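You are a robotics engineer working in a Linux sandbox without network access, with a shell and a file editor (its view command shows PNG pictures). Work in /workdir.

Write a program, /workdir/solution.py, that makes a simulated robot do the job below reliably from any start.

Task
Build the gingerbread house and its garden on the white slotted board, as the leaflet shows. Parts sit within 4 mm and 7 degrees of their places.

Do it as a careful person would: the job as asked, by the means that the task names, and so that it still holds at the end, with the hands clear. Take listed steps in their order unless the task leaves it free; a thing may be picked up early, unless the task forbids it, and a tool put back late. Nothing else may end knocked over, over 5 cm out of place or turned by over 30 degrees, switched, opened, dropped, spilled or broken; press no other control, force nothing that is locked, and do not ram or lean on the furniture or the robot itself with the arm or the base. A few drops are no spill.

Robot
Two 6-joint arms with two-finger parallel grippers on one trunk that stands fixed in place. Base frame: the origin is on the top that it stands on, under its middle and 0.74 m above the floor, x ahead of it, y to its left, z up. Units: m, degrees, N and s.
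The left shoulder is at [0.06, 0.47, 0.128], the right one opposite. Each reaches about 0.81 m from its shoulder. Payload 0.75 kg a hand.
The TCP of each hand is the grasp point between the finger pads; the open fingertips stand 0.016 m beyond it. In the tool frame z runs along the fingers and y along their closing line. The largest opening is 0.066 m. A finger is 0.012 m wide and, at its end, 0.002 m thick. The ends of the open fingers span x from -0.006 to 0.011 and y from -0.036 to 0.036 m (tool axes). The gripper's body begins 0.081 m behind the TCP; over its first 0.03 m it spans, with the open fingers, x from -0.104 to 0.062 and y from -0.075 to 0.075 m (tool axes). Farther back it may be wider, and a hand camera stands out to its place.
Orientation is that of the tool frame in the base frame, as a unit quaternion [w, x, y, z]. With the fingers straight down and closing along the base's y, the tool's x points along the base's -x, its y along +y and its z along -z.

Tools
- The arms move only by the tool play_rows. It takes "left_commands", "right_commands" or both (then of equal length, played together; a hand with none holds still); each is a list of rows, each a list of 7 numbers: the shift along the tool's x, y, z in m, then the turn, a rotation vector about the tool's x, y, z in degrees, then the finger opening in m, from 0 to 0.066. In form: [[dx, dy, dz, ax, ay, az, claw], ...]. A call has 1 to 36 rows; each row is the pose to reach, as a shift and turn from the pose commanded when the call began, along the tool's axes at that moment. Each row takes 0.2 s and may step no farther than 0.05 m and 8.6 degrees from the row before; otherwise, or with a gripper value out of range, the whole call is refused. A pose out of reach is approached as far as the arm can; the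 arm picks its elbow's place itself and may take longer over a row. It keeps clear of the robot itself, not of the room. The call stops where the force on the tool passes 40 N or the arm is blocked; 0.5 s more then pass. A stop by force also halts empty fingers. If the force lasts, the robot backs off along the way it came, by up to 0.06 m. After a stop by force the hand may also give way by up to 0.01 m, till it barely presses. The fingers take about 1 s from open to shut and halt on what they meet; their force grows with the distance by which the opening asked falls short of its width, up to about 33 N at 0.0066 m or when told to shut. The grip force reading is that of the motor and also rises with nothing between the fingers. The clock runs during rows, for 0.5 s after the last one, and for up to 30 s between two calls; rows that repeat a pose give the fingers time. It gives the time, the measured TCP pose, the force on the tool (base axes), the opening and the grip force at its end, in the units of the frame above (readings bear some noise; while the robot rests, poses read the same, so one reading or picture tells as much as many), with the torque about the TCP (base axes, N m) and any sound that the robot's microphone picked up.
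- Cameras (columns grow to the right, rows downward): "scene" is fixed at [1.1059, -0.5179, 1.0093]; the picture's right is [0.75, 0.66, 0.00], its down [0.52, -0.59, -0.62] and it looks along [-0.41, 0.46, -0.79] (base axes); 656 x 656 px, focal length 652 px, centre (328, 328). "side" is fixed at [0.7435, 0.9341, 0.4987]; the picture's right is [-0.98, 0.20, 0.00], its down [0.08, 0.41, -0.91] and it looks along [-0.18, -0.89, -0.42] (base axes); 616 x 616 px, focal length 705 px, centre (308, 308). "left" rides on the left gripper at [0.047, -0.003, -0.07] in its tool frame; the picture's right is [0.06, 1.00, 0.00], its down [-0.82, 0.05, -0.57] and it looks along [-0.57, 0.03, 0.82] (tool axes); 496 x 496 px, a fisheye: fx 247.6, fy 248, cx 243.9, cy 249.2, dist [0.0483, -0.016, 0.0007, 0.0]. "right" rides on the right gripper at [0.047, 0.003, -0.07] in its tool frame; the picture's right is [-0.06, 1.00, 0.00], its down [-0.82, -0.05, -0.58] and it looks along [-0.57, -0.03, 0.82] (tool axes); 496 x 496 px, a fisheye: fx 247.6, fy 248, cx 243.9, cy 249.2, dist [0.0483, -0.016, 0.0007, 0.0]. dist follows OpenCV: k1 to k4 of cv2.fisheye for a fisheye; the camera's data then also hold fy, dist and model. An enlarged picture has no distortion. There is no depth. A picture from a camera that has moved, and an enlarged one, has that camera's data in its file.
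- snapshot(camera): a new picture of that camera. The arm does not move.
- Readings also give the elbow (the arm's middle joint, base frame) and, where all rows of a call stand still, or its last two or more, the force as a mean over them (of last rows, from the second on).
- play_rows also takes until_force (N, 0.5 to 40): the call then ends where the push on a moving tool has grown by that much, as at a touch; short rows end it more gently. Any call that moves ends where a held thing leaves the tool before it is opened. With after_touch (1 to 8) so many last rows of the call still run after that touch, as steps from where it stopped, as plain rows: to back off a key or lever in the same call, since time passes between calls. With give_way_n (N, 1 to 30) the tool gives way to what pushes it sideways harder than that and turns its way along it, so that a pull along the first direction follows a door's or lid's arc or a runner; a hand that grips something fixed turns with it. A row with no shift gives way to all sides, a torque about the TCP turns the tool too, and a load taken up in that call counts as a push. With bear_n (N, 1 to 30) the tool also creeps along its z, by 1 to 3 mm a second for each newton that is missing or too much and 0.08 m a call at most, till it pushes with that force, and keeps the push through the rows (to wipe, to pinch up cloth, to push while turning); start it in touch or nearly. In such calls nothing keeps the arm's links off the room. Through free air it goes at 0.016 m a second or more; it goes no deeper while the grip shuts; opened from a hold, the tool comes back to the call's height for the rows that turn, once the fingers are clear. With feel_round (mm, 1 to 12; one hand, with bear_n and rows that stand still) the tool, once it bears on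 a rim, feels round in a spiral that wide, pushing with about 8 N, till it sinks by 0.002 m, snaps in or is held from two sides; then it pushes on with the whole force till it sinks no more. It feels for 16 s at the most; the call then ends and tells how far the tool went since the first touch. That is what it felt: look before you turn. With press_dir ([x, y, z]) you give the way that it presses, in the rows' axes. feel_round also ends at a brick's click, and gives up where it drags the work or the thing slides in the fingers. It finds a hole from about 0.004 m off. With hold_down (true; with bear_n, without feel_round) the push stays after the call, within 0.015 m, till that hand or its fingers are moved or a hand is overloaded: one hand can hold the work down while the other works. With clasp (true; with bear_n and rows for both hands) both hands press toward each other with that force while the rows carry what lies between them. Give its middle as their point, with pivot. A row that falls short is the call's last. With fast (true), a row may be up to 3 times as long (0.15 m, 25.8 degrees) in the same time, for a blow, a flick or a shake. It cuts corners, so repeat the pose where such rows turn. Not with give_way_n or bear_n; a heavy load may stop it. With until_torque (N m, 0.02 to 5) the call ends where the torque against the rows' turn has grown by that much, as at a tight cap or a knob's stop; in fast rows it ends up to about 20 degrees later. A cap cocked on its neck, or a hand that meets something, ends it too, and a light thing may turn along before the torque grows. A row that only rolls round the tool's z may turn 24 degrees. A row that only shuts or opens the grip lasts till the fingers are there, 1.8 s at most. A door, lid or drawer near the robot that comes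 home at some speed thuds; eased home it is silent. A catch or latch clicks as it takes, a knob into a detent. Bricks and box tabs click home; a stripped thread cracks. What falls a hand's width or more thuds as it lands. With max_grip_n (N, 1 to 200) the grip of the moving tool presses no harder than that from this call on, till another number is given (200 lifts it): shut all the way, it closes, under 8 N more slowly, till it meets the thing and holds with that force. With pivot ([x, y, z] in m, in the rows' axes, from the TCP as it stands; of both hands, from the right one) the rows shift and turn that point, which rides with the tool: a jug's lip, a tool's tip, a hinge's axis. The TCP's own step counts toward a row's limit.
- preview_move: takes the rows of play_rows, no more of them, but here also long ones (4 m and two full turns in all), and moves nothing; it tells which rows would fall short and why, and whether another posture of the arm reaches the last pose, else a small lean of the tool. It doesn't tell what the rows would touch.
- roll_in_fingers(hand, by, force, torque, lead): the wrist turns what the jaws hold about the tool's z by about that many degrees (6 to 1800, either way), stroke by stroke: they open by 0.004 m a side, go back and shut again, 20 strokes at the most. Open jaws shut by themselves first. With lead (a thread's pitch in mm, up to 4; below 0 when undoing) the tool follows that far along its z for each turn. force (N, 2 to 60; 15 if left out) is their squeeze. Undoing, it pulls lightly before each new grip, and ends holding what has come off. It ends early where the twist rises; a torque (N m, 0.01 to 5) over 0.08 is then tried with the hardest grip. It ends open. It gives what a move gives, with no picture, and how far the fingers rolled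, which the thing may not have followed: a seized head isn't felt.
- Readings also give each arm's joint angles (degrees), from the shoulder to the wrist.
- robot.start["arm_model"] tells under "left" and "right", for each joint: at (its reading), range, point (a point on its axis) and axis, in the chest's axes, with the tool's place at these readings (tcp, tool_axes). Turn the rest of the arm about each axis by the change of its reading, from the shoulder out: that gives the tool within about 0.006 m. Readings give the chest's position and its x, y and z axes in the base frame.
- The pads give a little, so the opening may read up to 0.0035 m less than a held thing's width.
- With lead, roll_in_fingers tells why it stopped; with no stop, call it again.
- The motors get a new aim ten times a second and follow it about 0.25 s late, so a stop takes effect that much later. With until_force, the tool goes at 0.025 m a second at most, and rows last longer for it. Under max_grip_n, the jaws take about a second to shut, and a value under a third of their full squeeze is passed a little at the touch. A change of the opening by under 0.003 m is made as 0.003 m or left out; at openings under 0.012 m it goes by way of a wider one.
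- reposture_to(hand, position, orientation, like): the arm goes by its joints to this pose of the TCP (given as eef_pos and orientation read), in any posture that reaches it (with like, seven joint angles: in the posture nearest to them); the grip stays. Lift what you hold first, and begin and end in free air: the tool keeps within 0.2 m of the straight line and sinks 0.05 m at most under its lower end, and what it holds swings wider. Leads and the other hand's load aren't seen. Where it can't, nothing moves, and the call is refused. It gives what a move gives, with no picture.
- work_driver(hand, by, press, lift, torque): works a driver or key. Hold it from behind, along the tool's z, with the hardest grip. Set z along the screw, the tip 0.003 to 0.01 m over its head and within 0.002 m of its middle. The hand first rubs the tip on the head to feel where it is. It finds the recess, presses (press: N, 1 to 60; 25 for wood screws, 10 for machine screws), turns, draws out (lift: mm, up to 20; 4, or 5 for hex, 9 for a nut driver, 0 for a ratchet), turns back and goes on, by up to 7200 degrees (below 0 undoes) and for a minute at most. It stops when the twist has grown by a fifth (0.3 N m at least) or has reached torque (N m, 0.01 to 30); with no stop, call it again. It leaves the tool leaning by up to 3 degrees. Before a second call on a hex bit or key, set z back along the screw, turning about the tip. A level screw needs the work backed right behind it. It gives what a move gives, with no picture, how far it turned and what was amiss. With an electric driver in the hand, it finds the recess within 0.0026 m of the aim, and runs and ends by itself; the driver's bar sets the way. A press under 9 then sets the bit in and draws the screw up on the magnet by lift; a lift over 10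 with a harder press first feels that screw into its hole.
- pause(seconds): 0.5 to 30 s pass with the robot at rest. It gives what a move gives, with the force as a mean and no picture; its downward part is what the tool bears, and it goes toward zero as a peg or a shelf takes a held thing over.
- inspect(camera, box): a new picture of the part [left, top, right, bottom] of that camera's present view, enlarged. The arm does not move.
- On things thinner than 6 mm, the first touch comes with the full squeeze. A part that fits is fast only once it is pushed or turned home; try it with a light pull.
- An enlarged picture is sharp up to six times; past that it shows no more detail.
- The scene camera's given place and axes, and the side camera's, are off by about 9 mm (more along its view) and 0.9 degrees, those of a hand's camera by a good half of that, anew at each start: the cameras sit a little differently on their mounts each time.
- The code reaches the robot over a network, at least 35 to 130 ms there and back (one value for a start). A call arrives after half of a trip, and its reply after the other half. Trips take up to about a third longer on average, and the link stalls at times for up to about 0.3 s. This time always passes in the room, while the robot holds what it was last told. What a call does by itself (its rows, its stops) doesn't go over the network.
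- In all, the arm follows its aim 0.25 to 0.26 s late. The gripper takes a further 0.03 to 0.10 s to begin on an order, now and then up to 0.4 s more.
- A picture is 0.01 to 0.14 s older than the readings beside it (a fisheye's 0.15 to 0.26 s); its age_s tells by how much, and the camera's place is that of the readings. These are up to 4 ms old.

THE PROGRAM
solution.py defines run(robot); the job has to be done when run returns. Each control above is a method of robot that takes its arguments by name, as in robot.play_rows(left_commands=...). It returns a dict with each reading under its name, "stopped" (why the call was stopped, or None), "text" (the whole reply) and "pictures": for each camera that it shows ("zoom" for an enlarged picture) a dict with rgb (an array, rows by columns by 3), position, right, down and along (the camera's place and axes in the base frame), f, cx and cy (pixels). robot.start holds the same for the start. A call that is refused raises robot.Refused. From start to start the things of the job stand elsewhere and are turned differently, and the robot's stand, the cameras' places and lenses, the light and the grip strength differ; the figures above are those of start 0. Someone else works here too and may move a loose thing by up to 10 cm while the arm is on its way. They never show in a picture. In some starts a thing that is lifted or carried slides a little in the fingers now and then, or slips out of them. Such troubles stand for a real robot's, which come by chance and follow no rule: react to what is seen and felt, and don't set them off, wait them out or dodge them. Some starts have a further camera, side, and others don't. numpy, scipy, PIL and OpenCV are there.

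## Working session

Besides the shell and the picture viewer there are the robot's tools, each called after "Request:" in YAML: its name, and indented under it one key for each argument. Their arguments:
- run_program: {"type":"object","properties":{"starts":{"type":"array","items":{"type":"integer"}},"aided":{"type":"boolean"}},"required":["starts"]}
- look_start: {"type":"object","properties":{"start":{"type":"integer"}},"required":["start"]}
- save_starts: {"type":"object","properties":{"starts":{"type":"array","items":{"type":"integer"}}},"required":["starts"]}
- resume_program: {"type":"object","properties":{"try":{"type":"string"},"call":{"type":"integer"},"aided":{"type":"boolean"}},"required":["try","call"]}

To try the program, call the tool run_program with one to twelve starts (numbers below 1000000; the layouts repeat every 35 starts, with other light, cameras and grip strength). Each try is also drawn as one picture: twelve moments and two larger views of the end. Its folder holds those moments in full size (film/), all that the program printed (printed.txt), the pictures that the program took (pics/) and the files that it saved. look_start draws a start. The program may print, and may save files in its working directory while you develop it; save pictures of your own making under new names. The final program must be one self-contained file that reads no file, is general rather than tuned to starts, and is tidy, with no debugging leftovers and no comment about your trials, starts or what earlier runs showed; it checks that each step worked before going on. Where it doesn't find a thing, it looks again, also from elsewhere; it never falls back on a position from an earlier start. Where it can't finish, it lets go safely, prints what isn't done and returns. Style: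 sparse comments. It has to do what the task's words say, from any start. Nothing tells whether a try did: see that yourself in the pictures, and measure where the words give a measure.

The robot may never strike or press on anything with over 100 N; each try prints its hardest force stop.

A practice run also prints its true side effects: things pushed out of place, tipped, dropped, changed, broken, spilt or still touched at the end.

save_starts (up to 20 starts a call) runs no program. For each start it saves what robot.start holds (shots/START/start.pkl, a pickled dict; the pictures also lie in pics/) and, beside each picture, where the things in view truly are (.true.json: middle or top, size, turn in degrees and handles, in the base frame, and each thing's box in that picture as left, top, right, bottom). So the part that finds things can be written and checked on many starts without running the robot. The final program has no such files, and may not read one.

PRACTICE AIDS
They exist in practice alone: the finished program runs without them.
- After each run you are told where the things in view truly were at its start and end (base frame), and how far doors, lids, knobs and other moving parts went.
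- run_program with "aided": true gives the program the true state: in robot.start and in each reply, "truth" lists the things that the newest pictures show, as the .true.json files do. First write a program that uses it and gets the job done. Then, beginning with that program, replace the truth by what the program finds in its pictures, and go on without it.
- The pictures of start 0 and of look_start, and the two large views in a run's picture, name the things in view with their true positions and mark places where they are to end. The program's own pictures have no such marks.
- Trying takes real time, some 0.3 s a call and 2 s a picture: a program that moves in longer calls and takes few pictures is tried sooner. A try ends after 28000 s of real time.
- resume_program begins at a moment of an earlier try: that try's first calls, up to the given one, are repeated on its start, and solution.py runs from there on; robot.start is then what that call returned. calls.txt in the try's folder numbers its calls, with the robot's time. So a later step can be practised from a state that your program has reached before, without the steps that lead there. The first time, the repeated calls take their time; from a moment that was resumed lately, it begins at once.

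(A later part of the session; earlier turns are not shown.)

```bash
cd /workdir && cat src/d_arm.py src/e_plan.py
```

```text
# ---------------------------------------------------------------- arms

UPPER, FORE, HAND, CRANK = 305.85, 300.06, 199.72, rad(11.22)
LOWEST, HIGHEST = rad([-100, -80, 31, -150, 14, -170]), rad([100, 66, 150, 150, 120, 170])
STIFFNESS = np.array([183, 304, 416, 70, 94, 30])
DOWN = np.diag([-1., 1, -1, 1])


class Interrupted(Exception):
    """Something went otherwise than planned; the step has to be looked at and planned again."""


class Missing(Interrupted):
    """A part is not where it was thought to be."""

    def __str__(self):
        return 'the %s is not where it should be' % self.args[0].kind


class Awkward(Interrupted):
    """A part has to be put down and taken anew."""


class Failed(Exception):
    """The job cannot be finished."""


def chain(q, upper=UPPER, fore=FORE):
    """The upper arm, forearm, wrist and tool as seen from the shoulder."""
    q = np.moveaxis(q, -1, 0)
    shoulder = turn(2, q[0]) @ turn(1, q[1] + CRANK)
    elbow = shoulder @ shift(z=upper) @ turn(1, q[2] - CRANK)
    wrist = elbow @ shift(z=fore) @ turn(2, q[3]) @ turn(1, q[4])
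    return shoulder, elbow, wrist, wrist @ turn(2, q[5]) @ shift(z=HAND)


def solve(T, upper=UPPER, fore=FORE):
    x, y, z = np.moveaxis(T[..., :3, 3] - HAND * T[..., :3, 2], -1, 0)
    waist = np.arctan2(y, x)
    bend = np.arccos(np.clip((x * x + y * y + z * z - upper ** 2 - fore ** 2) / (2 * upper * fore), -1, 1))
    pitch = np.arctan2(np.hypot(x, y), z) - np.arctan2(fore * np.sin(bend), upper + fore * np.cos(bend))
    M = inv(turn(2, waist) @ turn(1, pitch + bend)) @ T
    return np.stack([waist, pitch - CRANK, bend + CRANK, np.arctan2(M[..., 1, 2], M[..., 0, 2]),
                     np.arccos(np.clip(M[..., 2, 2], -1, 1)), np.arctan2(M[..., 2, 1], -M[..., 2, 0])], -1)


def strain(q, slack=0.):
    """The cost of a posture: it grows near the joints' limits and is infinite beyond them."""
    room = np.minimum(q - LOWEST, HIGHEST - q)
    cost = np.sum(np.clip(1 - room / rad([20, 20, 30, 70, 25, 15]), 0, 1) ** 2, -1) * 3
    return np.where(room.min(-1) < -slack, np.inf, cost)


def torques(q, force=np.zeros(3)):
    """What the arm's weight asks of each joint (kg m), and what a force at the pads does (N m)."""
    shoulder, elbow, wrist, tool = chain(q)
    axes = np.array([UP, shoulder[:3, 1], elbow[:3, 1], elbow[:3, 2], wrist[:3, 1], wrist[:3, 2]])
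    points = np.array([T[:3, 3] for T in (shoulder, shoulder, elbow, wrist, wrist, wrist)])
    levers = [np.cross(axes, p - points) / 1000 for p in (elbow[:3, 3], wrist[:3, 3], *apply(tool, [(-10, 0, -110), PAD]))]
    weight = sum(-m * lever[:, 2] * (np.arange(6) < n) for m, lever, n in zip((.6, .4, .7), levers, (2, 3, 6)))
    return weight, levers[3] @ force


class Arm:
    """One arm. It learns where its tool truly is, and how far its soft joints trail their commands."""

    def __init__(self, robot, name):
        self.robot, self.name, self.side = robot, name, 1 if name == 'left' else -1
        self.base = shift(60, 470 * self.side, 128)
        # Errors of the joints' zeros, the base's place and tilt, the two long links and the tool's pose.
        self.error = np.zeros(19)
        self.error_cov = np.diag(np.r_[rad([1.5, 1.2, 1.2, 3, 3, 3]), 16, 16, 5, rad([.2, .2]), 2.5, 2.5,
                                       5, 5, 5, rad([.3, .3, .3])] ** 2)
        # For each joint: sag per torque, friction, friction per torque, and what these leave unexplained here.
        self.lag = rad([[0, 1.85, 1.6, 8, 6, 0], [.3, .22, .33, .13, .08, .3], [0, .8, .6, 0, 0, 0], [0] * 6]).T
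        self.lag_cov = np.array([np.diag(s ** 2) for s in rad(
            [[0, .2, .3, 2, 2, 0], [.06, .12, .1, .04, .04, .06], [0, .25, .2, 0, 0, 0], [.05] * 6]).T])
        self.way, self.held, self.q = np.zeros(6), None, None
        self.tool = Body('tool', np.eye(4))
        self.fingers = [Body('finger', np.eye(4), self.tool, shape) for shape in FINGERS]
        self.palm = [Body('palm', np.eye(4), self.tool, shape) for shape in PALM]
        self.links = [Body('link', np.eye(4), None, shape) for shape in LINKS]
        for body in self.palm + self.links + self.fingers:
            body.margin = 1.5 if body in self.fingers else 6.
        self.read(robot.start)
        self.opening = min(self.width, 66.)
        self.camera = Body('camera', camera_pose(robot.start['pictures'][name]), self.tool)
        self.resume(sagging=True)

    def poses(self, q, e=None):
        e = self.error if e is None else e
        base = self.base @ from_twist(np.r_[e[6:11], 0])
        upper, fore, _, tool = chain(q + e[:6], UPPER + e[11], FORE + e[12])
        return base @ upper, base @ fore, base @ tool @ from_twist(e[13:])

    def joints(self, T):
        """The joint readings at which the tool truly is at T."""
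        e = self.error
        base = self.base @ from_twist(np.r_[e[6:11], 0])
        return solve(inv(base) @ T @ inv(from_twist(e[13:])), UPPER + e[11], FORE + e[12]) - e[:6]

    def locate(self, q):
        if self.q is not None:
            moved = min(norm((q - self.q) * [500, 500, 400, 200, 200, 100]) / 200, 1)
            self.error_cov[13:, 13:] += moved * spread(.4, .4, .4, .1, .1, .1)
        self.q = q
        self.links[0].T, self.links[1].T, self.tool.T = self.poses(q)

    def read(self, reply):
        self.reply = reply
        w, *xyz = reply[self.name + '_orientation']
        T = shift(*np.array(reply[self.name + '_eef_pos']) * 1000)
        T[:3, :3] = Rotation.from_quat([*xyz, w]).as_matrix()
        self.locate(solve(inv(self.base) @ T))
        self.width = reply[self.name + '_grip_width'] * 1000
        for finger, side in zip(self.fingers, (1, -1)):
            finger.rel = shift(y=side * self.width / 2)

    def jacobian(self):
        steps = np.sqrt(np.diag(self.error_cov)) * .1
        I = inv(self.poses(self.q)[2])
        return np.array([to_twist(I @ self.poses(self.q, self.error + d)[2]) for d in np.diag(steps)]).T / steps

    def uncertainty(self):
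        J = self.jacobian()
        return J @ self.error_cov @ J.T + spread(.2, .2, .2, .06, .06, .06)

    def learn(self, cov):
        """Takes in the tool's pose as a fit has left it."""
        prior = self.uncertainty()
        gain = self.error_cov @ self.jacobian().T @ np.linalg.inv(prior)
        seen = self.tool.T
        for _ in range(2):
            self.error += gain @ to_twist(inv(self.poses(self.q)[2]) @ seen)
        self.error_cov -= gain @ (prior - cov) @ gain.T
        self.locate(self.q)

    @staticmethod
    def terms(q, way):
        weight = torques(q)[0]
        return np.c_[weight, -way, -way * np.abs(weight), np.ones(6)]

    def resume(self, sagging=False):
        """Guesses the commanded pose from the readings."""
        self.command = self.base @ chain(self.q - sagging * np.sum(self.lag * self.terms(self.q, 0 * self.way), 1))[3]
        self.aim, self.in_step = self.q, False

    def resync(self):
        x, y, z, w = Rotation.from_matrix(self.command[:3, :3]).as_quat()
        try:
            self.read(self.robot.reposture_to(hand=self.name, position=(self.command[:3, 3] / 1000).tolist(),
                                              orientation=[float(v) for v in (w, x, y, z)],
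                                              like=list(self.reply[self.name + '_joint angles'])))
            self.in_step = True
        except self.robot.Refused as refusal:
            log('resync refused', refusal)  #D
            pass

    def send(self, commands, openings, **options):
        rows, last = [], self.command
        for T, opening in zip(commands, openings):
            far, turned = apart(last, T)
            n = int(max(far / 48, turned / rad(8.4))) + 1
            rows += [(blend(last, T, (i + 1) / n), opening) for i in range(n)]
            last = T
        for first in range(0, len(rows), 36):
            part, I = rows[first:first + 36], inv(self.command)
            numbers = [np.r_[to_twist(I @ T) / [1000, 1000, 1000, DEG, DEG, DEG], np.clip(opening / 1000, 0, .066)].tolist()
                       for T, opening in part]
            self.read(self.robot.play_rows(**{self.name + '_commands': numbers}, **options))
            self.command, self.opening = part[-1]
            if self.reply['stopped']:
                log('STOPPED', self.reply['text'])  #D
                self.resume()
                raise Interrupted(self.reply['stopped'])

    def follow(self, path, opening=None, touching=False, force=np.zeros(3)):
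        """Plays postures, one a row, leading each joint by its sag, its friction and the force it is to exert."""
        last, slid, commands = self.aim if touching else self.q, np.zeros(6), []
        for q in path:
            moving = np.abs(q - last) > rad(.04)
            way = np.where(moving, np.sign(q - last), self.way)
            slid = slid * (way == self.way) + moving * np.abs(q - last)
            last, self.way = np.where(moving, q, last), way
            terms = self.terms(q, way)
            commands.append(q - np.sum(self.lag * terms, 1) + torques(q, force)[1] / STIFFNESS)
        self.aim, start = path[-1], self.q
        openings = np.broadcast_to(self.opening if opening is None else opening, len(path))
        self.send(self.base @ chain(np.array(commands))[3], openings)
        if not touching and self.in_step:
            log('LAG', self.name, *np.degrees(np.r_[start, path[-1], commands[-1], self.q, slid]).round(3).astype(str), *self.way, self.held is not None, level=3)  #D
            self.lag_cov[:, 3, 3] += rad(.015) ** 2 + rad(.05) ** 2 * np.minimum(np.abs(self.q - start) / rad(10), 1)
            lever = np.einsum('jab,jb->ja', self.lag_cov, terms)
            noise = rad([.1, .15, .3, .15, .25, .2]) * np.where(slid > rad(.4), 1, 4)
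            gain = lever / (np.sum(lever * terms, 1) + noise ** 2)[:, None]
            self.lag += gain * np.clip(self.q - path[-1], -rad(.8), rad(.8))[:, None]
            self.lag_cov -= gain[:, :, None] * lever[:, None]
        log('  follow', len(path), 'dq', np.degrees(self.q - path[-1]), 'way', self.way.astype(int), 'dp', self.tool.T[:3, 3] - self.poses(path[-1])[2][:3, 3], 'F', self.reply[self.name + '_wrist_force'], level=2)  #D

    def timed(self, postures, pace):
        """Rows along these postures, easing in and out; pace is the longest step in mm."""
        postures = np.array(postures)
        fine = np.vstack([np.linspace(a, b, 12, endpoint=False) for a, b in zip(postures, postures[1:])] + [postures[-1:]])
        T = self.poses(fine)[2]
        steps = inv(T[:-1]) @ T[1:]
        turned = np.arccos(np.clip((np.trace(steps, axis1=1, axis2=2) - 2) / 2, -1, 1))
        along = np.r_[0, np.cumsum(np.maximum(norm(steps[:, :3, 3], axis=1), turned * 270))] / pace
        n = int(along[-1] + 2)
        speed = np.minimum(np.minimum(np.arange(1, n + 1), np.arange(n, 0, -1) - .4) / 2, 1)
        marks = np.r_[np.cumsum(speed) / speed.sum(), 1] * along[-1]
        return np.array([np.interp(marks, along, joint) for joint in fine.T]).T

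    def straight(self, start, poses):
        """Postures along straight lines from a posture through these poses."""
        path = [self.poses(start)[2]]
        for T in poses:
            last, n = path[-1], int(apart(path[-1], T)[0] / 12) + 1
            path += [blend(last, T, (i + 1) / n) for i in range(n)]
        q = self.joints(np.array(path))
        q[:, 5] = np.unwrap(np.r_[self.q[5], q[:, 5]])[1:]
        if np.any((q < LOWEST - rad(5)) | (q > HIGHEST + rad(4.5))):
            raise Interrupted('out of reach')
        return q

    def move(self, *poses, pace=10., touching=False, **options):
        self.follow(self.timed(self.straight(self.aim if touching else self.q, poses), pace), touching=touching, **options)

    def carry(self, *poses, **options):
        """Moves the held thing through these poses."""
        self.move(*[T @ inv(self.held.rel) for T in poses], **options)

    def relax(self):
        """Takes the strain out of the joints where they stand."""
        self.way = np.zeros(6)
        self.aim = self.q
        self.follow([self.q], touching=True)

    def grip(self, opening, **options):
        self.send([self.command], [opening], **options)

    def view(self, shade=()):
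        return View(self.robot.snapshot(camera=self.name)['pictures'][self.name], self.camera, shade)

    def calibrate(self):
        """Finds the camera's true place on the hand from the fingertips, which stand out by moving between two pictures."""
        shots = []
        for opening in (14, 66):
            self.grip(opening)
            shots.append((self.view(), [Body('finger', f.T, self.tool, shape) for f, shape in zip(self.fingers, TIPS)]))
        for (view, _), (other, _) in (shots, shots[::-1]):
            view.maps = {(DARK, 0): np.clip((other.tone - view.tone).mean(2) / 8 - .5, 0, 1)}
        given = self.camera.rel
        for offset in sorted(itertools.product((0, -8, 8), repeat=3), key=norm):
            self.camera.rel, cov, shares = shift(*offset) @ given, spread(4, 4, 4, .4, .4, .4), []
            for view, tips in (shots[1], *shots):
                free = {self.camera: cov, **{tip: spread(0, .4, 0, 0, 0, 0) for tip in tips}}
                fit = Fit([view], tips, free, tips).search().refine()
                cov, found = fit.covariance(self.camera) + spread(1.5, 1.5, 1.5, .1, .1, .1), self.camera.rel
                shares.append(fit.share(*tips))
                fit.undo()
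                self.camera.rel = found
            log('calibrate', self.name, np.array(shares), self.camera.rel[:3, 3])  #D
            if min(shares[1:]) > .85:
                return True
        self.camera.rel = given
        return False


# ---------------------------------------------------------------- keeping clear

def clearance(shape, poses, others, cap, table=True):
    """The least distance, up to cap, between a shape at each of these poses and the others or the table."""
    least = np.minimum(apply(poses, shape.corners)[..., 2].min(1), cap) if table else np.full(len(poses), float(cap))
    for other in others:
        rel = inv(other.T) @ poses
        near = np.flatnonzero(other.shape.distance(apply(rel, shape.centre[None])[:, 0]) < shape.radius + cap)
        if len(near):
            reach = shape.distance(apply(inv(rel[near]), other.shape.centre[None])[:, 0])
            near = near[reach < other.shape.radius + cap]
        if len(near):
            least[near] = np.min([least[near], other.shape.distance(apply(rel[near], shape.cloud)).min(1),
                                  shape.distance(apply(inv(rel[near]), other.shape.cloud)).min(1)], 0)
    return least


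def room(arm, q, others, opening, cap, load=None, table=True):
    """The clearance of the arm and its load at each posture, beyond what its coarser parts need anyway."""
    upper, fore, tool = arm.poses(q)
    items = [(f, tool @ shift(y=s * opening / 2), 0) for f, s in zip(FINGERS, (1, -1))]
    items += [(shape, tool, 3) for shape in PALM] + [(LINKS[0], upper, 10), (LINKS[1], fore, 10)]
    items += [(load.shape, tool @ load.rel, 0)] if load else []
    return np.min([clearance(shape, poses, others, cap + need, table) - need for shape, poses, need in items], 0)


def raised(arm, q, height):
    """The posture with the tool that much higher, drawn towards the shoulder as far as need be."""
    T = arm.poses(q)[2]
    inward = unit((arm.base[:3, 3] - T[:3, 3]) * [1, 1, 0])
    options = arm.joints(np.array([shift(*(inward * d + UP * height)) @ T for d in (0, 25, 50, 80, 120)]))
    options[:, 5] = np.clip(q[5] + wrap(options[:, 5] - q[5]), LOWEST[5] + .01, HIGHEST[5] - .01)
    cost = np.minimum(strain(options), 99) + np.arange(5) * .7
    return options[cost.argmin()] if cost.min() < 99 else q - [0, height / 500, 0, 0, 0, 0]


def route(arm, goal, others, opening):
    """Postures that lead to the goal well clear of everything."""
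    def backed(q):
        p = arm.joints(arm.poses(q)[2] @ shift(z=-35))
        return p if np.isfinite(strain(p)) and abs(p[5] - q[5]) < 1 else q

    def ways():
        for first, last in (([arm.q], [goal]), ([arm.q, backed(arm.q)], [backed(goal), goal])):
            yield first + last
            ends = first[-1], last[0]
            heights = [arm.poses(q)[2][2, 3] for q in ends]
            for top in (0, 35, 70, 110, 160, 220):
                a, b = (raised(arm, q, max(heights) + top - z) for q, z in zip(ends, heights))
                yield first + [a, b] + last
            yield first + [a, np.r_[a[0], b[1:]], b] + last
            yield first + [a, np.r_[b[0], a[1:]], b] + last

    best = (-np.inf, None)
    for way in ways():
        q = np.vstack([arm.q, arm.timed(way, 14.)])
        free = room(arm, q, others, opening, 22, arm.held)
        gone = np.r_[0, np.cumsum(norm(np.diff(arm.poses(q)[2][:, :3, 3], axis=0), axis=1))]
        need = np.minimum(20, np.minimum(free[0] - 2 + .2 * gone, free[-1] - 2 + .2 * (gone[-1] - gone)))
        if np.all(free > np.minimum(need - 1, 1)):
            best = max(best, ((free - need).min(), way), key=lambda b: b[0])
        if best[0] >= 0:
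            break
    log('  route', len(best[1] or ()), best[0], level=2)  #D
    if best[1] is None:
        raise Interrupted('no free way')
    return best[1]


# ---------------------------------------------------------------- grasps

def pinch(point, frame, tilt):
    """The tool with its pads at a point: it closes along the frame's y and leans about that axis."""
    return shift(*point) @ frame @ turn(1, rad(tilt)) @ DOWN @ shift(*-PAD)


def symmetries(kind):
    return turn(2, rad(np.arange(0, 360, 15 if kind in LOLLIPOPS else 180)))


@functools.lru_cache(None)
def grasps(kind):
    """The ways to hold a thing: the tool's poses in its frame, the widths gripped and the costs."""
    shape, rows, one, across = SHAPES[kind], [], np.eye(4), turn(2, rad(90))
    if kind in LOLLIPOPS:
        for t, a, b, depth in itertools.product(range(10, 121, 10), (0, -22, 22, -42, 42, -62, 62), (0, 180), (2, -2, -5)):
            tool = pinch((0, 0, STICK), one, t) @ about(PAD, turn(2, rad(a + b))) @ shift(z=depth)
            # The stick must not hide behind the ball from the hand's camera.
            shown = np.degrees(np.arccos(-tool[2, :3] @ SIGHT))
            cost = (t / 60) ** 2 + (a / 25) ** 2 + (max(42 - shown, 0) / 10) ** 2 + (max(shown - 75, 0) / 40) ** 2
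            if shown > 28 and (t > 50 or depth == 2 and abs(a) < 50):
                rows.append((tool, 2 * BALL, cost + (2 - depth) ** 2 / 2.5))
    elif kind == 'roof':
        rows = [(pinch((0, 0, 15), turn(2, rad(a)), t), 22, (t / 35) ** 2)
                for a in range(0, 180, 15) for t in range(-50, 51, 10)]
    elif kind == 'chimney':
        rows = [(pinch((0, 0, z), F, t), 23, (t / 60) ** 2 + abs(z - 21) / 6)
                for F in (one, across) for z in (18, 21, 24) for t in range(-150, 151, 10)]
        rows += [(pinch((0, 0, 16.5), turn(0, rad(a)), t), 33, 10) for a in (90, -90) for t in range(0, 180, 10)]
    elif kind == 'door':
        rows = [(pinch((0, y, z), across, t), 28, (t / 45) ** 2 + abs(y) / 3 + abs(z - 38) / 12)
                for y in (-1.5, 0, 1.5) for z in (32, 38, 42) for t in range(-60, 61, 6)]
    else:
        ring = np.array([(x, 0, z) for x, z in arc(1, 0, 0, 345)])
        liked = min(shape.high[2] - 14, 50)
        places = (-17, 17) if kind == 'pointed tree' else range(-42, 43, 6)
        for x, z in itertools.product(places, np.arange(shape.high[2] - 6, 22, -5)):
            cover = np.mean(shape.distance(np.vstack([ring * r + (x, 0, z) for r in (2, 4, 6)])) < 0)
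            rows += [(pinch((x, 0, z), one, t), 8, (t / 35) ** 2 + (x / 16) ** 2 + ((z - liked) / 20) ** 2 + 8 * (1 - cover))
                     for t in range(-50, 51, 10) if cover > .7]
    return [np.array(column) for column in zip(*rows)]


def astray(part, T):
    """How far a part's middle is from where it would be at this pose, and by what angle it is turned from it."""
    if part.shape.ball:
        return norm(apply(part.T, part.shape.ball[0]) - apply(T, part.shape.ball[0])), np.arccos(part.T[:3, 2] @ T[:3, 2] * .9999) / 2
    trace = np.trace(inv(T) @ part.T @ symmetries(part.kind), axis1=1, axis2=2).max()
    return norm(part.centre - apply(T, part.shape.centre)), np.arccos(min(trace / 2 - 1, 1))


def gape(width):
    return np.minimum(np.maximum(width + 12, 26), 66)


EXTREMES = np.array(box(5, 14, (15,)) + box((-14, 26), 75, (-73,)) + box((-104, 66), 10, (-90,)) + box(30, 30, (-215,)))


class Stance:
    """The cost of having the hand on a part with each grasp at each of some poses; clearance is checked on demand."""

    def __init__(self, arm, kind, poses, others, lift=40, wanted=True):
        self.arm, self.others, self.lift = arm, others, lift
        self.tools, self.widths, _ = grasps(kind)
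        self.poses = (poses[:, None] @ symmetries(kind)).reshape(-1, 4, 4)
        self.cost = np.full((len(self.tools), len(self.poses)), np.inf)
        lowest = functools.reduce(np.minimum, (self.tools @ np.r_[p, 1] @ self.poses[:, 2].T for p in EXTREMES))
        pairs = np.argwhere((lowest > 1.5) & np.reshape(wanted, (-1, 1)))
        for chunk in np.array_split(pairs, len(pairs) // 3000 + 1):
            q = self.postures(*chunk.T)
            self.cost[tuple(chunk.T)] = strain(q).max(1) + 20 * (np.ptp(q[..., 5], axis=1) > 3)
        self.unchecked, self.bias = np.isfinite(self.cost), 0.

    def postures(self, rows, columns):
        T = self.poses[columns] @ self.tools[rows]
        return self.arm.joints(np.stack([T, T @ shift(z=-18), T @ shift(z=-45), shift(z=self.lift) @ T], 1))

    def check(self, rows, columns, haste=.12):
        """Adds the cost of narrowness to these entries and tells if the first had it already. The rest grow dearer."""
        fresh = self.unchecked[rows, columns]
        for width in np.unique(self.widths[rows[fresh]]):
            i = fresh & (self.widths[rows] == width)
            q = self.postures(rows[i], columns[i])[:, :3]
            free = room(self.arm, q.reshape(-1, 6), self.others, gape(width), 9).reshape(-1, 3).min(1)
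            self.cost[rows[i], columns[i]] += np.where(free < 1, np.inf, ((9 - free) / 3.5) ** 2) - self.bias
        self.unchecked[rows, columns] = False
        self.cost += haste * self.unchecked
        self.bias += haste
        return not fresh[0]

    def by_grasp(self):
        for _ in range(16):
            self.check(np.arange(len(self.cost)), self.cost.argmin(1))
        return np.where(self.unchecked, np.inf, self.cost).min(1)

    def by_pose(self, costs, count):
        """For each of the given poses, the least cost of taking the part there."""
        for _ in range(12):
            total = (self.cost.T + costs).reshape(count, -1)
            self.check(*np.divmod(total.argmin(1) + np.arange(count) * total.shape[1], len(costs))[::-1])
        return (np.where(self.unchecked, np.inf, self.cost).T + costs).reshape(count, -1).min(1)


def choose(costs, *stances):
    """The grasp that suits all these stances best: its cost, its index, and the pose chosen in each."""
    for _ in range(150):
        total = costs + sum(s.cost.min(1) for s in stances)
        rows = np.argsort(total)[:min(24, np.isfinite(total).sum())]
        if not len(rows):
            break
        if all([s.check(rows, s.cost[rows].argmin(1), .05) for s in stances]):
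            return (total[rows[0]], rows[0], *[s.cost[rows[0]].argmin() for s in stances])
    return (np.inf,) + (0,) * (1 + len(stances))
```

```bash
cd /workdir && cat src/g_hands.py; cat src/z_debug.txt; cat x3.py; cat ed.py
```

```text
# ---------------------------------------------------------------- picking and placing

# How far a part sinks into its place from the first touch.
SUNK = {'roof': 6, 'ridge': 26, 'chimney': 13, 'pointed tree': 70}


class Hands(World):
    """Picks things up and fits them."""

    def plan(self, arm, part, goals, extra=0., care=1.):
        """The best way to one of these goals: its cost, the tool's pose on the part, the width gripped, and the goal."""
        tools, widths, costs = grasps(part.kind)
        turns, here = symmetries(part.kind), Stance(arm, part.kind, part.T[None], self.things)
        there = Stance(arm, part.kind, goals, self.others(part), SUNK.get(part.kind, 14) + 25, np.isfinite(here.cost.min(1)))
        there.cost += np.repeat(np.broadcast_to(extra, len(goals)), len(turns))
        cost, g, i, j = choose(care * costs + self.whim(len(costs)), here, there)
        return cost, turns[i] @ tools[g], widths[g], there.poses[j] @ inv(turns[i])

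    def resting_places(self, arm, part):
        """Poses in which the part would lie still on the table, clear of everything and of the ways of the bases."""
        others = self.others(part) + self.lanes
        grid = np.array([(x, y * arm.side, 10) for x in range(230, 601, 10) for y in range(0, 521, 10)], float)
        free = np.min([b.distance(grid) for b in others], 0)
        merit = np.minimum(free, 65) - .4 * np.maximum(np.abs(norm((grid - arm.base[:3, 3])[:, :2], axis=1) - 390) - 120, 0)
        merit -= .02 * norm(grid - part.centre, axis=1)
        if part.kind in LOLLIPOPS:
            attitudes = [turn(1, rad(80.3))]
        else:
            attitudes = rests(part.kind)[:3 if part.kind == 'chimney' else 1]
        poses = []
        for _ in range(4):
            spot = grid[merit.argmax()]
            merit[norm(grid - spot, axis=1) < 60] = -np.inf
            for R, yaw in itertools.product(attitudes, range(0, 360, 30)):
                T = at(*spot[:2], 0, yaw) @ R @ shift(*-part.shape.centre)
                poses.append(shift(z=-apply(T, part.shape.corners)[:, 2].min()) @ T)
        poses = np.array(poses)
        return poses[clearance(part.shape, poses, others, 20, table=False) > 16]

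    def detour(self, arm, part, goals=None):
        """Plans to put the part down where it can be taken anew, and adds the cost of going on to the goals from there."""
        others, costs, best = self.others(part), grasps(part.kind)[2], (np.inf,)
        stations = [(self.table, self.resting_places(arm, part), .3, 0)] if part.kind not in TAB else []
        if goals is not None:
            onward = costs + Stance(arm, part.kind, goals, others).by_grasp()
            stations += [(rack, np.array(self.seats(rack, part.kind)), 1, 3) for rack in self.named(*RACK_SEATS)]
        for base, seats, care, toll in stations:
            if len(seats):
                again = Stance(arm, part.kind, base.T @ seats, others, wanted=costs < 6)
                rest = 25 + again.by_pose(costs, len(seats))
                if goals is not None:
                    rest = np.minimum(rest, again.by_pose(onward, len(seats)))
                best = min(best, (*self.plan(arm, part, base.T @ seats, rest + toll, care), base), key=lambda b: b[0])
        return best

    def set_aside(self, arm, part, plan):
        log('ASIDE', part.kind, plan[0], *plan[1:] and (plan[4].kind, apply(plan[3], part.shape.centre), 'tilt', np.degrees(np.arccos(-plan[1][2, 2])), apply(plan[1], PAD)))  #D
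        if plan[0] == np.inf:
            raise Interrupted('the %s cannot be set aside' % part.kind)
        _, tool, width, pose, base = plan
        self.pick(arm, part, tool, width)
        (self.lay if base is self.table else self.fit_in)(arm, base, (inv(base.T) @ pose)[None])

    def fetch(self, arm, part, base, seats):
        """Takes the part so that it can go to one of these seats on the base, after putting it down elsewhere if need be."""
        for toll in (1, 4, 9, np.inf):
            if arm.held is part:
                return
            cost, tool, width, _ = self.plan(arm, part, base.T @ seats)
            detour = self.detour(arm, part, base.T @ seats) if cost > 6 + toll else (np.inf,)
            log('FETCH', part.kind, cost, detour[0], apply(tool, PAD), 'tilt', np.degrees(np.arccos(-tool[2, 2])))  #D
            if detour[0] + toll < cost:
                self.set_aside(arm, part, detour)
            elif cost < np.inf:
                return self.pick(arm, part, tool, width)
            else:
                break
        raise Interrupted('the %s cannot be brought to its place' % part.kind)

    def destination(self, arm, base, seats):
        """The seat, with the part turned one way or another, that suits best as the part sits in the hand."""
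        part = arm.held
        seats = (seats[:, None] @ symmetries(part.kind)).reshape(-1, 4, 4)
        T = base.T @ seats @ inv(part.rel)
        q = arm.joints(np.stack([T, T @ shift(z=-18), T @ shift(z=-45), shift(z=SUNK.get(part.kind, 14) + 25) @ T], 1))
        cost = strain(q, rad(3)).max(1) + 20 * (np.ptp(q[..., 5], axis=1) > 3) + .4 * norm(q[:, 0] - arm.q, axis=1)
        best = np.argsort(cost)[:min(30, np.isfinite(cost).sum())]
        if len(best):
            free = room(arm, q[best, :3].reshape(-1, 6), self.others(part), gape(arm.width), 9).reshape(-1, 3).min(1)
            cost = cost[best] + np.where(free < (.5 if part.kind in SUNK else -2.5), np.inf, ((9 - free) / 3.5) ** 2)
            if cost.min() < np.inf:
                return seats[best[cost.argmin()]]
        raise Awkward('the %s sits badly in the hand' % part.kind)

    def pick(self, arm, part, tool, width):
        back = max(0, tool[:3, 2] @ tool[:3, 3] - (part.shape.corners @ tool[:3, 2]).min()) + 30
        back = next(b for b in (back, .7 * back, 25) if b == 25 or np.isfinite(strain(arm.joints(part.T @ tool @ shift(z=-b - 20)))))
        self.travel(arm, arm.joints(part.T @ tool @ shift(z=-back - 20)), gape(width))
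        arm.move(part.T @ tool @ shift(z=-back))
        self.loosen(part)
        expected, fit = part.T, self.observe([self.glance(arm)], part)
        if not fit.sound or fit.share(part) < max(.55 * bool(part.shape.ball) - .08 * self.setbacks, .3):
            raise Missing(part)
        far, turned = apart(expected @ tool, part.T @ tool)
        if (far > 12 or turned > rad(12)) and room(arm, arm.joints(part.T @ tool)[None], self.things, gape(width), 3)[0] < 0:
            raise Interrupted('the %s has moved' % part.kind)
        for _ in range(3):
            arm.move(part.T @ tool @ shift(z=-14), part.T @ tool)
            if norm(apply(arm.tool.T, PAD) - apply(part.T @ tool, PAD)) < 2.2:
                break
            log('  again', tw(inv(part.T @ tool) @ arm.tool.T))  #D
        arm.grip(0)
        log('  gripped', arm.width, arm.reply[arm.name + '_grasp_force'], tw(inv(part.T @ tool) @ arm.tool.T))  #D
        if not .8 * width - 2.5 < arm.width < width + 4:
            arm.grip(gape(width))
            arm.move(arm.tool.T @ shift(z=-back))
            raise Missing(part)
        error = to_twist(shift(*-PAD) @ inv(arm.tool.T) @ part.T @ tool @ shift(*PAD))
        part.parent, part.rel = arm.tool, about(PAD, from_twist(error * [1, 0, 1, 0, 1, 0])) @ inv(tool)
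        arm.held, part.cov = part, np.zeros((6, 6))
        arm.carry(shift(z=36) @ part.T)

    def measure(self, arm):
        """Finds how the held part sits in the hand."""
        part = arm.held
        part.doubt(*(1.5, .2, 1.5, 3, 5, 3) if part.shape.ball else (2, .2, 2.5, .7, 3, .7), frame=arm.tool.T @ shift(*PAD))
        fit = self.observe([self.glance(arm), self.zoom(part.centre, 170)], part)
        if not fit.sound:
            raise Interrupted('the pictures do not show what is expected')
        if part.kind == 'chimney':
            self.tell_sides(part, fit.views)
        return fit

    def display(self, arm):
        """Lifts and turns the held part so that the fixed camera sees it well."""
        part, choices = arm.held, [(0, raised(arm, arm.q, 70))]
        poses = [shift(z=z) @ about(part.centre, turn(2, rad(a))) @ arm.tool.T for z in (70, 110) for a in range(-90, 91, 30)]
        for q in arm.joints(np.array(poses)):
            if np.isfinite(strain(q)) and room(arm, q[None], self.others(part), arm.width, 12, part)[0] > 10:
                arm.tool.T = arm.poses(q)[2]
                facing = abs(part.T[:3, 1] @ unit(self.scene.T[:3, 3] - part.centre)) if part.kind in TAB else 1
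                shown = len(self.whole.edges(part, self.things + arm.fingers + arm.palm, .5))
                choices.append((shown * (min(facing, .4) + .2) / (4 + strain(q) + norm(q - arm.q)), q))
        arm.locate(arm.q)
        self.travel(arm, max(choices, key=lambda c: c[0])[1])

    def hover(self, arm, pose, exact=True):
        """Brings the held part to a pose and measures how it sits in the hand; tells if that is as expected."""
        def approach():
            above = arm.joints(shift(z=22) @ pose() @ inv(part.rel))
            if apart(part.T, pose())[0] > 45 or apart(part.T, pose())[1] > rad(25):
                self.travel(arm, above if np.isfinite(strain(above)) else raised(arm, arm.joints(pose() @ inv(part.rel)), 22))
            arm.carry(pose())

        def as_expected():
            far, turned = apart(expected, part.rel)
            return far < 7 and turned < rad(9) if exact else far < 12 and turned < rad(25)

        part, expected = arm.held, arm.held.rel
        approach()
        fit = self.measure(arm)
        confirmed = fit.seen(part, views=fit.views[1:]) > 40 and fit.share(part, views=fit.views[1:]) > .4
        if fit.share(part) > .3 and (confirmed or apart(expected, part.rel)[0] < 3.5 or not exact):
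            return as_expected()
        log('  display', apart(expected, part.rel)[0], fit.seen(part, views=fit.views[1:]), fit.share(part, views=fit.views[1:]))  #D
        part.rel = expected
        self.display(arm)
        if self.measure(arm).share(part) < .3:
            raise Awkward('the %s is not to be made out in the hand' % part.kind)
        if not as_expected():
            return False
        approach()
        return self.observe([self.glance(arm)]).sound

    def release(self, arm, parent, seat=None):
        """Lets go, backs off, and looks how the part has come to rest."""
        part = arm.held
        arm.relax()
        part.attach(parent)
        arm.held = None
        arm.grip(gape(arm.width))
        arm.move(arm.tool.T @ shift(z=-18), arm.tool.T @ shift(z=-45))
        if seat is None:
            part.doubt(2, 2, 2, 2, 2, 2)
        else:
            part.rel, part.cov = seat, spread(.5, .5, 1.5, 0, 0, 0)
            self.loosen(part)
        fit = self.observe([self.glance(arm), self.zoom(part.centre, 200)], part)
        if fit.sound and fit.seen(part) > 20 and fit.share(part) < .25:
            raise Missing(part)

    def lay(self, arm, base, seats):
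        """Sets the held part down on the table or on top of a base."""
        def pose(height):
            return shift(z=height) @ base.T @ seat

        part = arm.held
        for _ in range(4):
            try:
                seat = self.destination(arm, base, seats)
            except Awkward:
                base, seats = self.table, self.resting_places(arm, part)
                seat = self.destination(arm, base, seats)
            if self.hover(arm, lambda: pose(14), exact=False):
                break
        else:
            raise Awkward('the %s does not stay still in the hand' % part.kind)
        arm.carry(pose(3), pace=5)
        arm.carry(pose(-2), pace=3, touching=True)
        self.release(arm, None)
        self.lodge(part)

    def slot_in(self, arm, base, seat, attempt):
        """Lowers one corner of the tab, slides it across until it drops into the slot, then brings the rest in."""
        part, half, depth = arm.held, TAB[arm.held.kind], base.shape.high[2] - seat[2, 3]
        lean, wide = min(rad(9), 3.5 / half), min(attempt, 2)

        def pose(inset, aside, height, k=1.):
            corner = shift(end * (half - inset), side * aside, depth + height)
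            return base.T @ seat @ corner @ turn(1, end * lean * k) @ shift(-end * half)

        def corner():
            return apply(inv(base.T @ seat) @ part.T, (end * half, 0, 0)) - (end * half, 0, depth)

        ways, outward = [], np.sign(((base.T @ seat)[:3, 3] - arm.base[:3, 3]) @ (base.T @ seat)[:3, :3])
        for end, side in itertools.product((1, -1), repeat=2):
            q = arm.joints(np.array([pose(3, 10, 14), pose(3, 5, -5), pose(3, -5, -5)]) @ inv(part.rel))
            free = room(arm, q[:1], self.others(part), arm.width, 8, part)[0]
            cost = strain(q).max() + ((8 - free) / 3) ** 2 - .2 * end * outward[0] + .1 * side * outward[1]
            ways.append((cost, end, side))
        ways = [way for way in sorted(ways) if way[0] <= min(ways)[0] + 4]
        _, end, side = ways[attempt % len(ways)]
        if not self.hover(arm, lambda: pose(3, 10, 14)):
            return False
        arm.carry(pose(3 + wide, 2.5 + wide, 7), pose(3 + wide, 2.5 + wide, 2.5), pace=5)
        log('  above', corner(), end, side)  #D
        sweep = [pose(3 + wide, 2.5 + wide, -4), pose(3 + wide, -4 - wide, -5)] + [pose(3, 5 + wide, -7)] * (attempt > 0)
        arm.carry(*sweep, pose(3, 0, -7.5), pose(-3, 0, -10), pace=1.6, touching=True)
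        log('  swept', corner(), arm.reply[arm.name + '_wrist_force'])  #D
        aside = corner()[1] * side
        if -6.5 < corner()[2] < -2.7:
            arm.carry(pose(-4.5, aside, -8, .35), pose(2, aside, -9.5, .2), pose(-2, aside, -11, .15), pace=2, touching=True)
            log('  rocked', corner(), arm.reply[arm.name + '_wrist_force'])  #D
        if corner()[2] < -5:
            arm.carry(pose(-2, aside, -depth, 0), pose(0, aside, -depth - 7, 0), pace=4, touching=True)
            log('  pressed', corner(), arm.reply[arm.name + '_wrist_force'])  #D
            if corner()[2] < 3.5 - depth:
                return True
        arm.relax()
        arm.carry(shift(z=12 - corner()[2]) @ part.T)
        return False

    def sink_in(self, arm, base, seat, attempt):
        """Lowers the part straight into a place whose chamfers guide it, trying a little aside if it catches."""
        part = arm.held
        sunk = SUNK.get(part.kind, BOARD_TOP - FLOOR) if base.kind == 'board' else 17

        def pose(height, x=0., y=0.):
            return base.T @ seat @ shift(x, y, height)

        def place():
            return (inv(base.T @ seat) @ part.T)[:3, 3]

        def press():
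            wide, deep = {'ridge': (4.5, 0), 'chimney': (4.5, 2)}.get(part.kind, (3, 3))
            while True:
                x, y, z = place()
                depth = z - 15 if z > 13 else -4
                arm.carry(pose(depth, x / 2, y / 2), pace=5, touching=True)
                log('  pressed', depth, place(), arm.reply[arm.name + '_wrist_force'])  #D
                caught = place()[2]
                if (depth + 8 if z > 13 else .3) < caught < min(sunk - 5, 12):
                    ring = [pose(caught - 3, wide * np.cos(a), deep * np.sin(a)) for a in np.arange(0, 9, .785)]
                    arm.carry(pose(caught - 3), *ring, pose(caught - 3), pose(depth), pace=2.5, touching=True)
                    log('  wiggled', place(), arm.reply[arm.name + '_wrist_force'])  #D
                if z <= 13 or place()[2] > depth + 8:
                    return place()[2] < min(1.5 + .7 * attempt, 4)

        if not self.hover(arm, lambda: pose(sunk + (20 if part.shape.ball else 12))):
            return False
        for tap, aside in enumerate((0, .9, 1.3), 3 * attempt):
            aim = aside * np.array([np.cos(2.4 * tap), np.sin(2.4 * tap)])
            for _ in range(3):
                arm.carry(pose(sunk + 8, *aim), pose(sunk + 3, *aim), pace=4)
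                log('  above', aim, place(), tw(inv(base.T @ seat) @ part.T)[3:])  #D
                if norm(place()[:2] - aim) < 1.2:
                    break
            arm.carry(pose(sunk - 6, *aim), pace=2.5, touching=True)
            log('  touched', place(), arm.reply[arm.name + '_wrist_force'])  #D
            if place()[2] < sunk - 3.5:
                if press():
                    return True
                break
        arm.relax()
        arm.carry(shift(z=sunk + 10 - place()[2]) @ part.T)
        return False

    def roof_on(self, arm, base, seat, attempt):
        """Lays the roof on the gables a little too high, and slides it down to their lugs."""
        part, uphill, along, touch = arm.held, np.sign(seat[2, 1]), 0., 0.

        def pose(up, height):
            return base.T @ seat @ shift(along, uphill * up, touch + height)

        if not self.hover(arm, lambda: pose(5, 20)):
            return False
        for _ in range(3):
            arm.carry(pose(3.5, 9), pose(3.5, 4), pace=5)
            log('  above', tw(inv(base.T @ seat) @ part.T), uphill)  #D
            arm.carry(pose(3.5, -1.5), pose(-1.5, -2), pace=2, touching=True)
            log('  laid', tw(inv(base.T @ seat) @ part.T), arm.reply[arm.name + '_wrist_force'])  #D
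            off = (inv(base.T @ seat) @ part.T)[:3, 3]
            if abs(off[0]) < 1.3 + .2 * attempt and norm(off) < 4.5:
                return True
            if 1 < off[2] - touch and off[2] < 3.5:
                touch = off[2]
            else:
                along -= .6 * off[0]
            arm.carry(part.T @ shift(0, uphill * 3, 6), pace=5)
        return False

    def fit_in(self, arm, base, seats):
        """Puts the held part into one of these seats and lets go."""
        part = arm.held
        slotted = part.kind in TAB and (part.kind not in SUNK or base.kind != 'board')
        way = self.slot_in if slotted else self.roof_on if part.kind == 'roof' else self.sink_in
        for attempt in range(6):
            seat = self.destination(arm, base, seats)
            if way(arm, base, seat, attempt):
                self.release(arm, base, None if part.kind == 'roof' else seat)
                log('RESULT', part.kind, tw(inv(seat) @ part.rel), attempt)  #D
                return
        raise Awkward('the %s does not go in' % part.kind)


import pickle, time as _time, traceback, sys
np.set_printoptions(precision=2, suppress=True, linewidth=250)
_LOG = {'f': None, 'n': 0, 't0': _time.time(), 'robot': None, 'save': True}


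def tw(T):
    v = to_twist(T)
    return np.r_[v[:3], np.degrees(v[3:])].round(1)


def log(*a, level=1):
    if _LOG['f'] is None:
        _LOG['f'] = open('log.txt', 'w', buffering=1)
    print('%4d' % (_time.time() - _LOG['t0']), '#' * (level - 1), *['%.2f' % x if isinstance(x, float) else x for x in a], file=_LOG['f'])


def draw(view, bodies, blockers=None, k=2, crop=None, col=(255, 0, 255), im=None, sp=3):
    if im is None:
        im = cv2.resize(view.rgb[..., ::-1].astype(np.uint8), None, fx=k, fy=k, interpolation=cv2.INTER_CUBIC)
    for b in bodies:
        r = view.edges(b, bodies if blockers is None else blockers, sp / k * 2)
        for u, o in zip(view.project(apply(b.T, r[:, :3])), r[:, 10]):
            cv2.circle(im, tuple(np.round(((u + .5) * k - .5) * 16).astype(int)), 14, col if o else (255, 255, 0), -1, cv2.LINE_AA, 4)
    if crop is not None:
        im = im[crop[1] * k:crop[3] * k, crop[0] * k:crop[2] * k]
    return im


def record(world, views, fit=None):
    """Saves the state of the world with these views."""
    if not _LOG['save']:
        return
    _LOG['n'] += 1
    arms = {n: (a.tool.T, a.width, a.q, a.error.copy()) for n, a in world.arms.items()}
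    V = [dict(jpg=cv2.imencode('.png', v.rgb[..., ::-1].astype(np.uint8))[1], f=v.f, c=v.c, dist=v.dist, T=v.camera.T, shade=[(b.T, (FINGERS + PALM + LINKS).index(b.shape), b.margin) for b in v.shade]) for v in views]
    pickle.dump(dict(views=V, things=[(b.kind, b.T) for b in world.things], parents=[world.things.index(b.parent) if b.parent in world.things else -1 for b in world.things], arms=arms), open('rec%03d.pkl' % _LOG['n'], 'wb'))
    return _LOG['n']


class Counter:
    """Counts the calls, as calls.txt does."""

    def __init__(self, robot, n=0):
        self.robot, self.start, self.Refused, self.n = robot, robot.start, robot.Refused, n

    def __getattr__(self, name):
        def call(**k):
            self.n += 1
            return getattr(self.robot, name)(**k)
        return call


class _P(pickle.Pickler):
    def persistent_id(self, o):
        if isinstance(o, Counter): return ('robot', 0)
        if isinstance(o, Shape): return ('shape', (list(SHAPES.values()) + FINGERS + PALM + LINKS).index(o))
        if isinstance(o, type) and o.__name__ in ('Body', 'Arm', 'View'): return ('class', o.__name__)


def checkpoint(job, name):
    if not _LOG['save']:
        return
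    log('CHECKPOINT', name, 'call', job.robot.n, 'cpu %d' % _time.process_time(), 'robot t', max(a.reply.get('t', 0) for a in job.arms.values()))
    job.whole.maps = {}
    state = dict(job.__dict__); whole = state.pop('whole')
    state['lens'] = dict(f=whole.f[0], cx=whole.c[0] + .5, cy=whole.c[1] + .5, size=whole.size)
    replies = {a: a.reply for a in job.arms.values()}
    for a in replies: a.reply = {k: v for k, v in a.reply.items() if k != 'pictures'}
    _P(open('cp_%s.pkl' % name, 'wb')).dump((job.robot.n, state))


class Abort(Exception):
    pass


def troubled(job, action, trouble):
    log('TROUBLE', action.__name__, repr(trouble)[:300], getattr(trouble.args[0], 'kind', ''), 'call', job.robot.n, 'at', [f.name for f in traceback.extract_tb(trouble.__traceback__)][1:])
    checkpoint(job, 'trouble%d' % job.robot.n)
    _LOG['troubles'] = _LOG.get('troubles', 0) + 1
    if _LOG['troubles'] >= _LOG.get('limit', 99) or job.setbacks >= _LOG.get('row', 99) or _time.time() - _LOG['t0'] > _LOG.get('budget', 1e9):
        raise Abort()


def restore(robot, path):
    class U(pickle.Unpickler):
        def persistent_load(self, i):
            return robot if i[0] == 'robot' else globals()[i[1]] if i[0] == 'class' else (list(SHAPES.values()) + FINGERS + PALM + LINKS)[i[1]]
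    robot.n, state = U(open(path, 'rb')).load()
    job = Job.__new__(Job); lens = state.pop('lens'); job.__dict__.update(state)
    job.whole = View(dict(rgb=np.zeros((*lens['size'][::-1], 3)), **lens), job.scene)
    return job
RESUME = None
_LOG.update(limit=12, row=5, budget=6000)


def run(robot):
    try:
        robot = Counter(robot)
        job = restore(robot, RESUME) if RESUME else Job(robot)
        job.work()
        job.report()
    except Exception:
        log(traceback.format_exc()); print(traceback.format_exc()[-200:])
def _p(p): return '/workdir/'+(p if '.' in p else 'src/%s.py'%p)
def sub(p,*pairs):
    p=_p(p); s=open(p).read()
    for a,b in zip(pairs[::2],pairs[1::2]):
        assert s.count(a)==1,(p,a,s.count(a)); s=s.replace(a,b)
    open(p,'w').write(s)
def between(p,a,b,new):
    p=_p(p); s=open(p).read(); assert s.count(a)==1,(a,s.count(a)); i=s.index(a); j=s.index(b,i+1) if b else len(s)
    open(p,'w').write(s[:i]+new+s[j:])
```

```bash
cd /workdir && cat t47.py; cat t49.py; cat lg.sh; cat simall.sh; grep -n "roof\|PAD\b" src/a_geom.py; grep -h "^ *[0-9]* *bench " runs/02[2-4]_*/log.txt | cut -c5-70 | sort | awk '{printf "%s; ", $0} END {print ""}' | sed 's/  */ /g; s/ 0. 0. 0. / /g'
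```

```text
# benches and roof centring: feasibility over layouts
from dev import *
class Fake:
    class Refused(Exception): pass
    def __init__(s,n): s.start=start(n)
import dev
dev.log=lambda *a,**k:None
nums={}
for d in glob.glob('shots/*'): nums.setdefault(int(d.split('/')[1])%35,int(d.split('/')[1]))
for n in map(int,sys.argv[1:]):
    job=Job(Fake(nums[n])); B=job.things=true_world(nums[n]); B.append(Body('leaflet',at(min(300,B[0].T[0,3]-160),0))); board=B[0]
    L=[]; dev.log=lambda *a,**k:L.append(a)
    R,Lf=job.arms['right'],job.arms['left']
    places=[job.bench(R,BUILDING),job.bench(Lf,GARDEN),board.T]
    job.things=[board,B[-1]]; out=[]
    for k,S in STEPS: b=Body(k,board.T@S,board); job.things.append(b)
    tools,_,costs=grasps('roof'); costs=costs+np.where(np.abs(tools[:,0,1])>.95,0,np.inf); home=tw(board.T)[[0,1,5]]
    for T in places:
        board.T=T
        out.append([round(float(min(choose(costs,Stance(a,'roof',r.T[None],job.things,0,costs<np.inf))[0] for a in (R,Lf))),1) for r in job.named('roof')])
    print(n,home,['%.1f %d %d'%(l[2],*l[3][:2]) for l in L],out,flush=True)
import re,sys,glob,numpy as np
from scipy.spatial.transform import Rotation
rows=[]
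def vec(s): return np.array(s.replace(',',' ').split(),float)
for f in sorted(glob.glob('runs/02[124]_*/log.txt')):
    cur=None
    for l in open(f):
        m=re.search(r"PUSH (\D+) \[(.*?)\] to \[(.*?)\] ([\d.]+) \('(\w+)', array\(\[(.*?)\]\), array\(\[(.*?)\]\), array\(\[(.*?)\]",l)
        if m:
            R=Rotation.from_rotvec(np.radians(vec(m[7]))).as_matrix()
            cur=dict(run=f[14:17],kind=m[1],cost=float(m[4]),arm=m[5][0],s=vec(m[8]),fw=np.degrees(np.arcsin(-R[0,2])),sd=np.degrees(np.arcsin(-R[1,2])),roll=np.degrees(np.arctan2(R[1,0],R[0,0])),yaw=vec(m[2])[5])
        m=re.search(r'pushed \[(.*?)\] \[(.*?)\] \[(.*?)\]',l)
        if m and cur: cur.update(t=vec(m[2]),F=vec(m[3]))
        m=re.search(r'observe hs.*\| (board|house rack|garden rack) ([\d.]+)/\d+ \[(.*?)\]',l)
        if m and cur and 't' in cur and m[1]==cur['kind']:
            a=np.radians(cur['yaw']); d=vec(m[3]); cur['d']=np.array([[np.cos(a),-np.sin(a)],[np.sin(a),np.cos(a)]])@d[:2]; cur['dy']=d[5]; cur['sh']=float(m[2]); rows.append(cur); cur=None
for r in rows:
    L=np.linalg.norm(r['s']); u=r['s']/L; n=np.array([-u[1],u[0]]); r['L']=L; r['tl']=r['t'][:2]@u-L; r['bl']=r['d']@u; r['lat']=r['t'][:2]@n; r['blat']=r['d']@n
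def st(name,R):
    if R: print(name,len(R),*['%s %.1f±%.1f'%(k,np.mean(v),np.std(v)) for k,v in (('tool loss',[r['tl'] for r in R]),('base loss',[r['bl'] for r in R]),('dz',[r['t'][2] for r in R]),('blat',[r['blat'] for r in R]),('yaw',[r['dy'] for r in R]))])
for kind in ('board','house rack','garden rack'):
    for short in (1,0):
        for flat in (1,0):
            st('%s short%d back%d'%(kind,short,flat),[r for r in rows if r['kind']==kind and (r['L']<50)==short and (45<abs(r['roll'])<135)==flat])
print('high')
for r in rows:
    if r['t'][2]>4.5 or r['tl']+r['bl']<-16: print(r['run'],r['kind'],r['arm'],'%.0f'%r['cost'],r['s'].round(),'fw %.0f sd %.0f roll %.0f'%(r['fw'],r['sd'],r['roll']),'dz',r['t'][2],'loss %.0f %.0f'%(r['tl'],r['bl']),r['F'])
#!/bin/bash
# lg.sh RUN [regex] [from] [to]
awk -v a=${3:-0} -v b=${4:-999999} '$1+0>=a && $1+0<=b' /workdir/runs/$1/log.txt | grep -v -E '^ *[0-9]+ #' | grep -E "${2:-.}" | sed -E 's/ +/ /g; s/\[ /[/g; s/ \]/]/g; s/\. / /g; s/\.\]/]/g' | cut -c1-${W:-190}
#!/bin/bash
# simall.sh cp... : dry runs, two at a time
printf '%s\n' "$@" | xargs -P2 -I{} sh -c 'python3 sim.py {} > v/sim_$(echo {} | tr "/" "_").txt 2>&1'
for a in "$@"; do grep -h -E "${G:-=====|rows|Error|Interrupted:|Awkward:|Failed:|TOUCH|ASIDE|FETCH.*(lolli|chim)|bench}" v/sim_$(echo $a | tr "/" "_").txt | sed -E 's/ +/ /g; s/ lollipop//; s/\. / /g; s/\[ /[/g' | cut -c1-110; done
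236:    ('roof', HOUSE @ shift(0, -55, 66.5) @ ROOF), ('roof', HOUSE @ at(0, 55, 66.5, 180) @ ROOF),
282:    'roof': Shape([(box(59, 31.5, (0, 6)), GINGER), (rod(11, 4, 23.4), PINK)]),
304:PAD = np.array([3.7, 0, 12])
305:SIGHT = unit(PAD - [47, 0, -70])
 bench left 2.77 [455.1 190. 8.9]; bench left 2.78 [459.5 210. 0. ]; bench left 3.06 [479.9 230. 0. ]; bench left 3.12 [ 450. 190. 0. -0. -0. -178.1]; bench left 3.17 [ 477.4 170. 0. -0. -0. -171.6]; bench left 3.21 [467.6 210. 0. ]; bench left 3.30 [436.2 170. 90. ]; bench left 3.36 [445.4 190. -90. ]; bench left 3.51 [430. 170. 91.5]; bench left 3.56 [458.1 190. 90. ]; bench left 3.60 [441.3 170. 86.7]; bench left 3.68 [459.1 190. 0. ]; bench left 3.76 [ 454. 190. 0. -0. -0. -101.1]; bench left 3.80 [452.9 190. 89.8]; bench left 3.86 [425. 150. -90.]; bench left 3.94 [425. 130. 91.4]; bench left 3.99 [425. 150. 90.]; bench left 4.42 [470. 250. 180.]; bench left 4.55 [470. 250. 180.]; bench left 4.69 [470. 250. 180.]; bench right 2.33 [ 437.9 -110. 0. ]; bench right 2.45 [ 438.7 -110. 0. ]; bench right 2.51 [ 441.1 -110. 0. ]; bench right 2.66 [ 472.8 -250. 180. ]; bench right 2.66 [ 475. -250. 180.]; bench right 2.68 [ 475. -250. 180.]; bench right 2.85 [ 450.7 -110. 8.9]; bench right 2.94 [ 455. -210. 0. -0. -0. -171.6]; bench right 2.97 [ 425. -150. 86.7]; bench right 2.97 [ 517.8 -170. 0. ]; bench right 3.09 [ 445.3 -110. -90. ]; bench right 3.23 [ 453.1 -110. -90. ]; bench right 3.29 [ 425. -170. 91.4]; bench right 3.30 [ 425. -170. 91.5]; bench right 3.32 [ 425. -190. 90.]; bench right 3.48 [ 425. -150. 90.]; bench right 3.51 [ 469.7 -130. 0. -0. -0. -101.1]; bench right 3.64 [ 444. -170. 90.]; bench right 3.74 [ 455. -190. 0. -0. -0. -178.1]; bench right 3.82 [ 445. -210. 89.8]; 
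```

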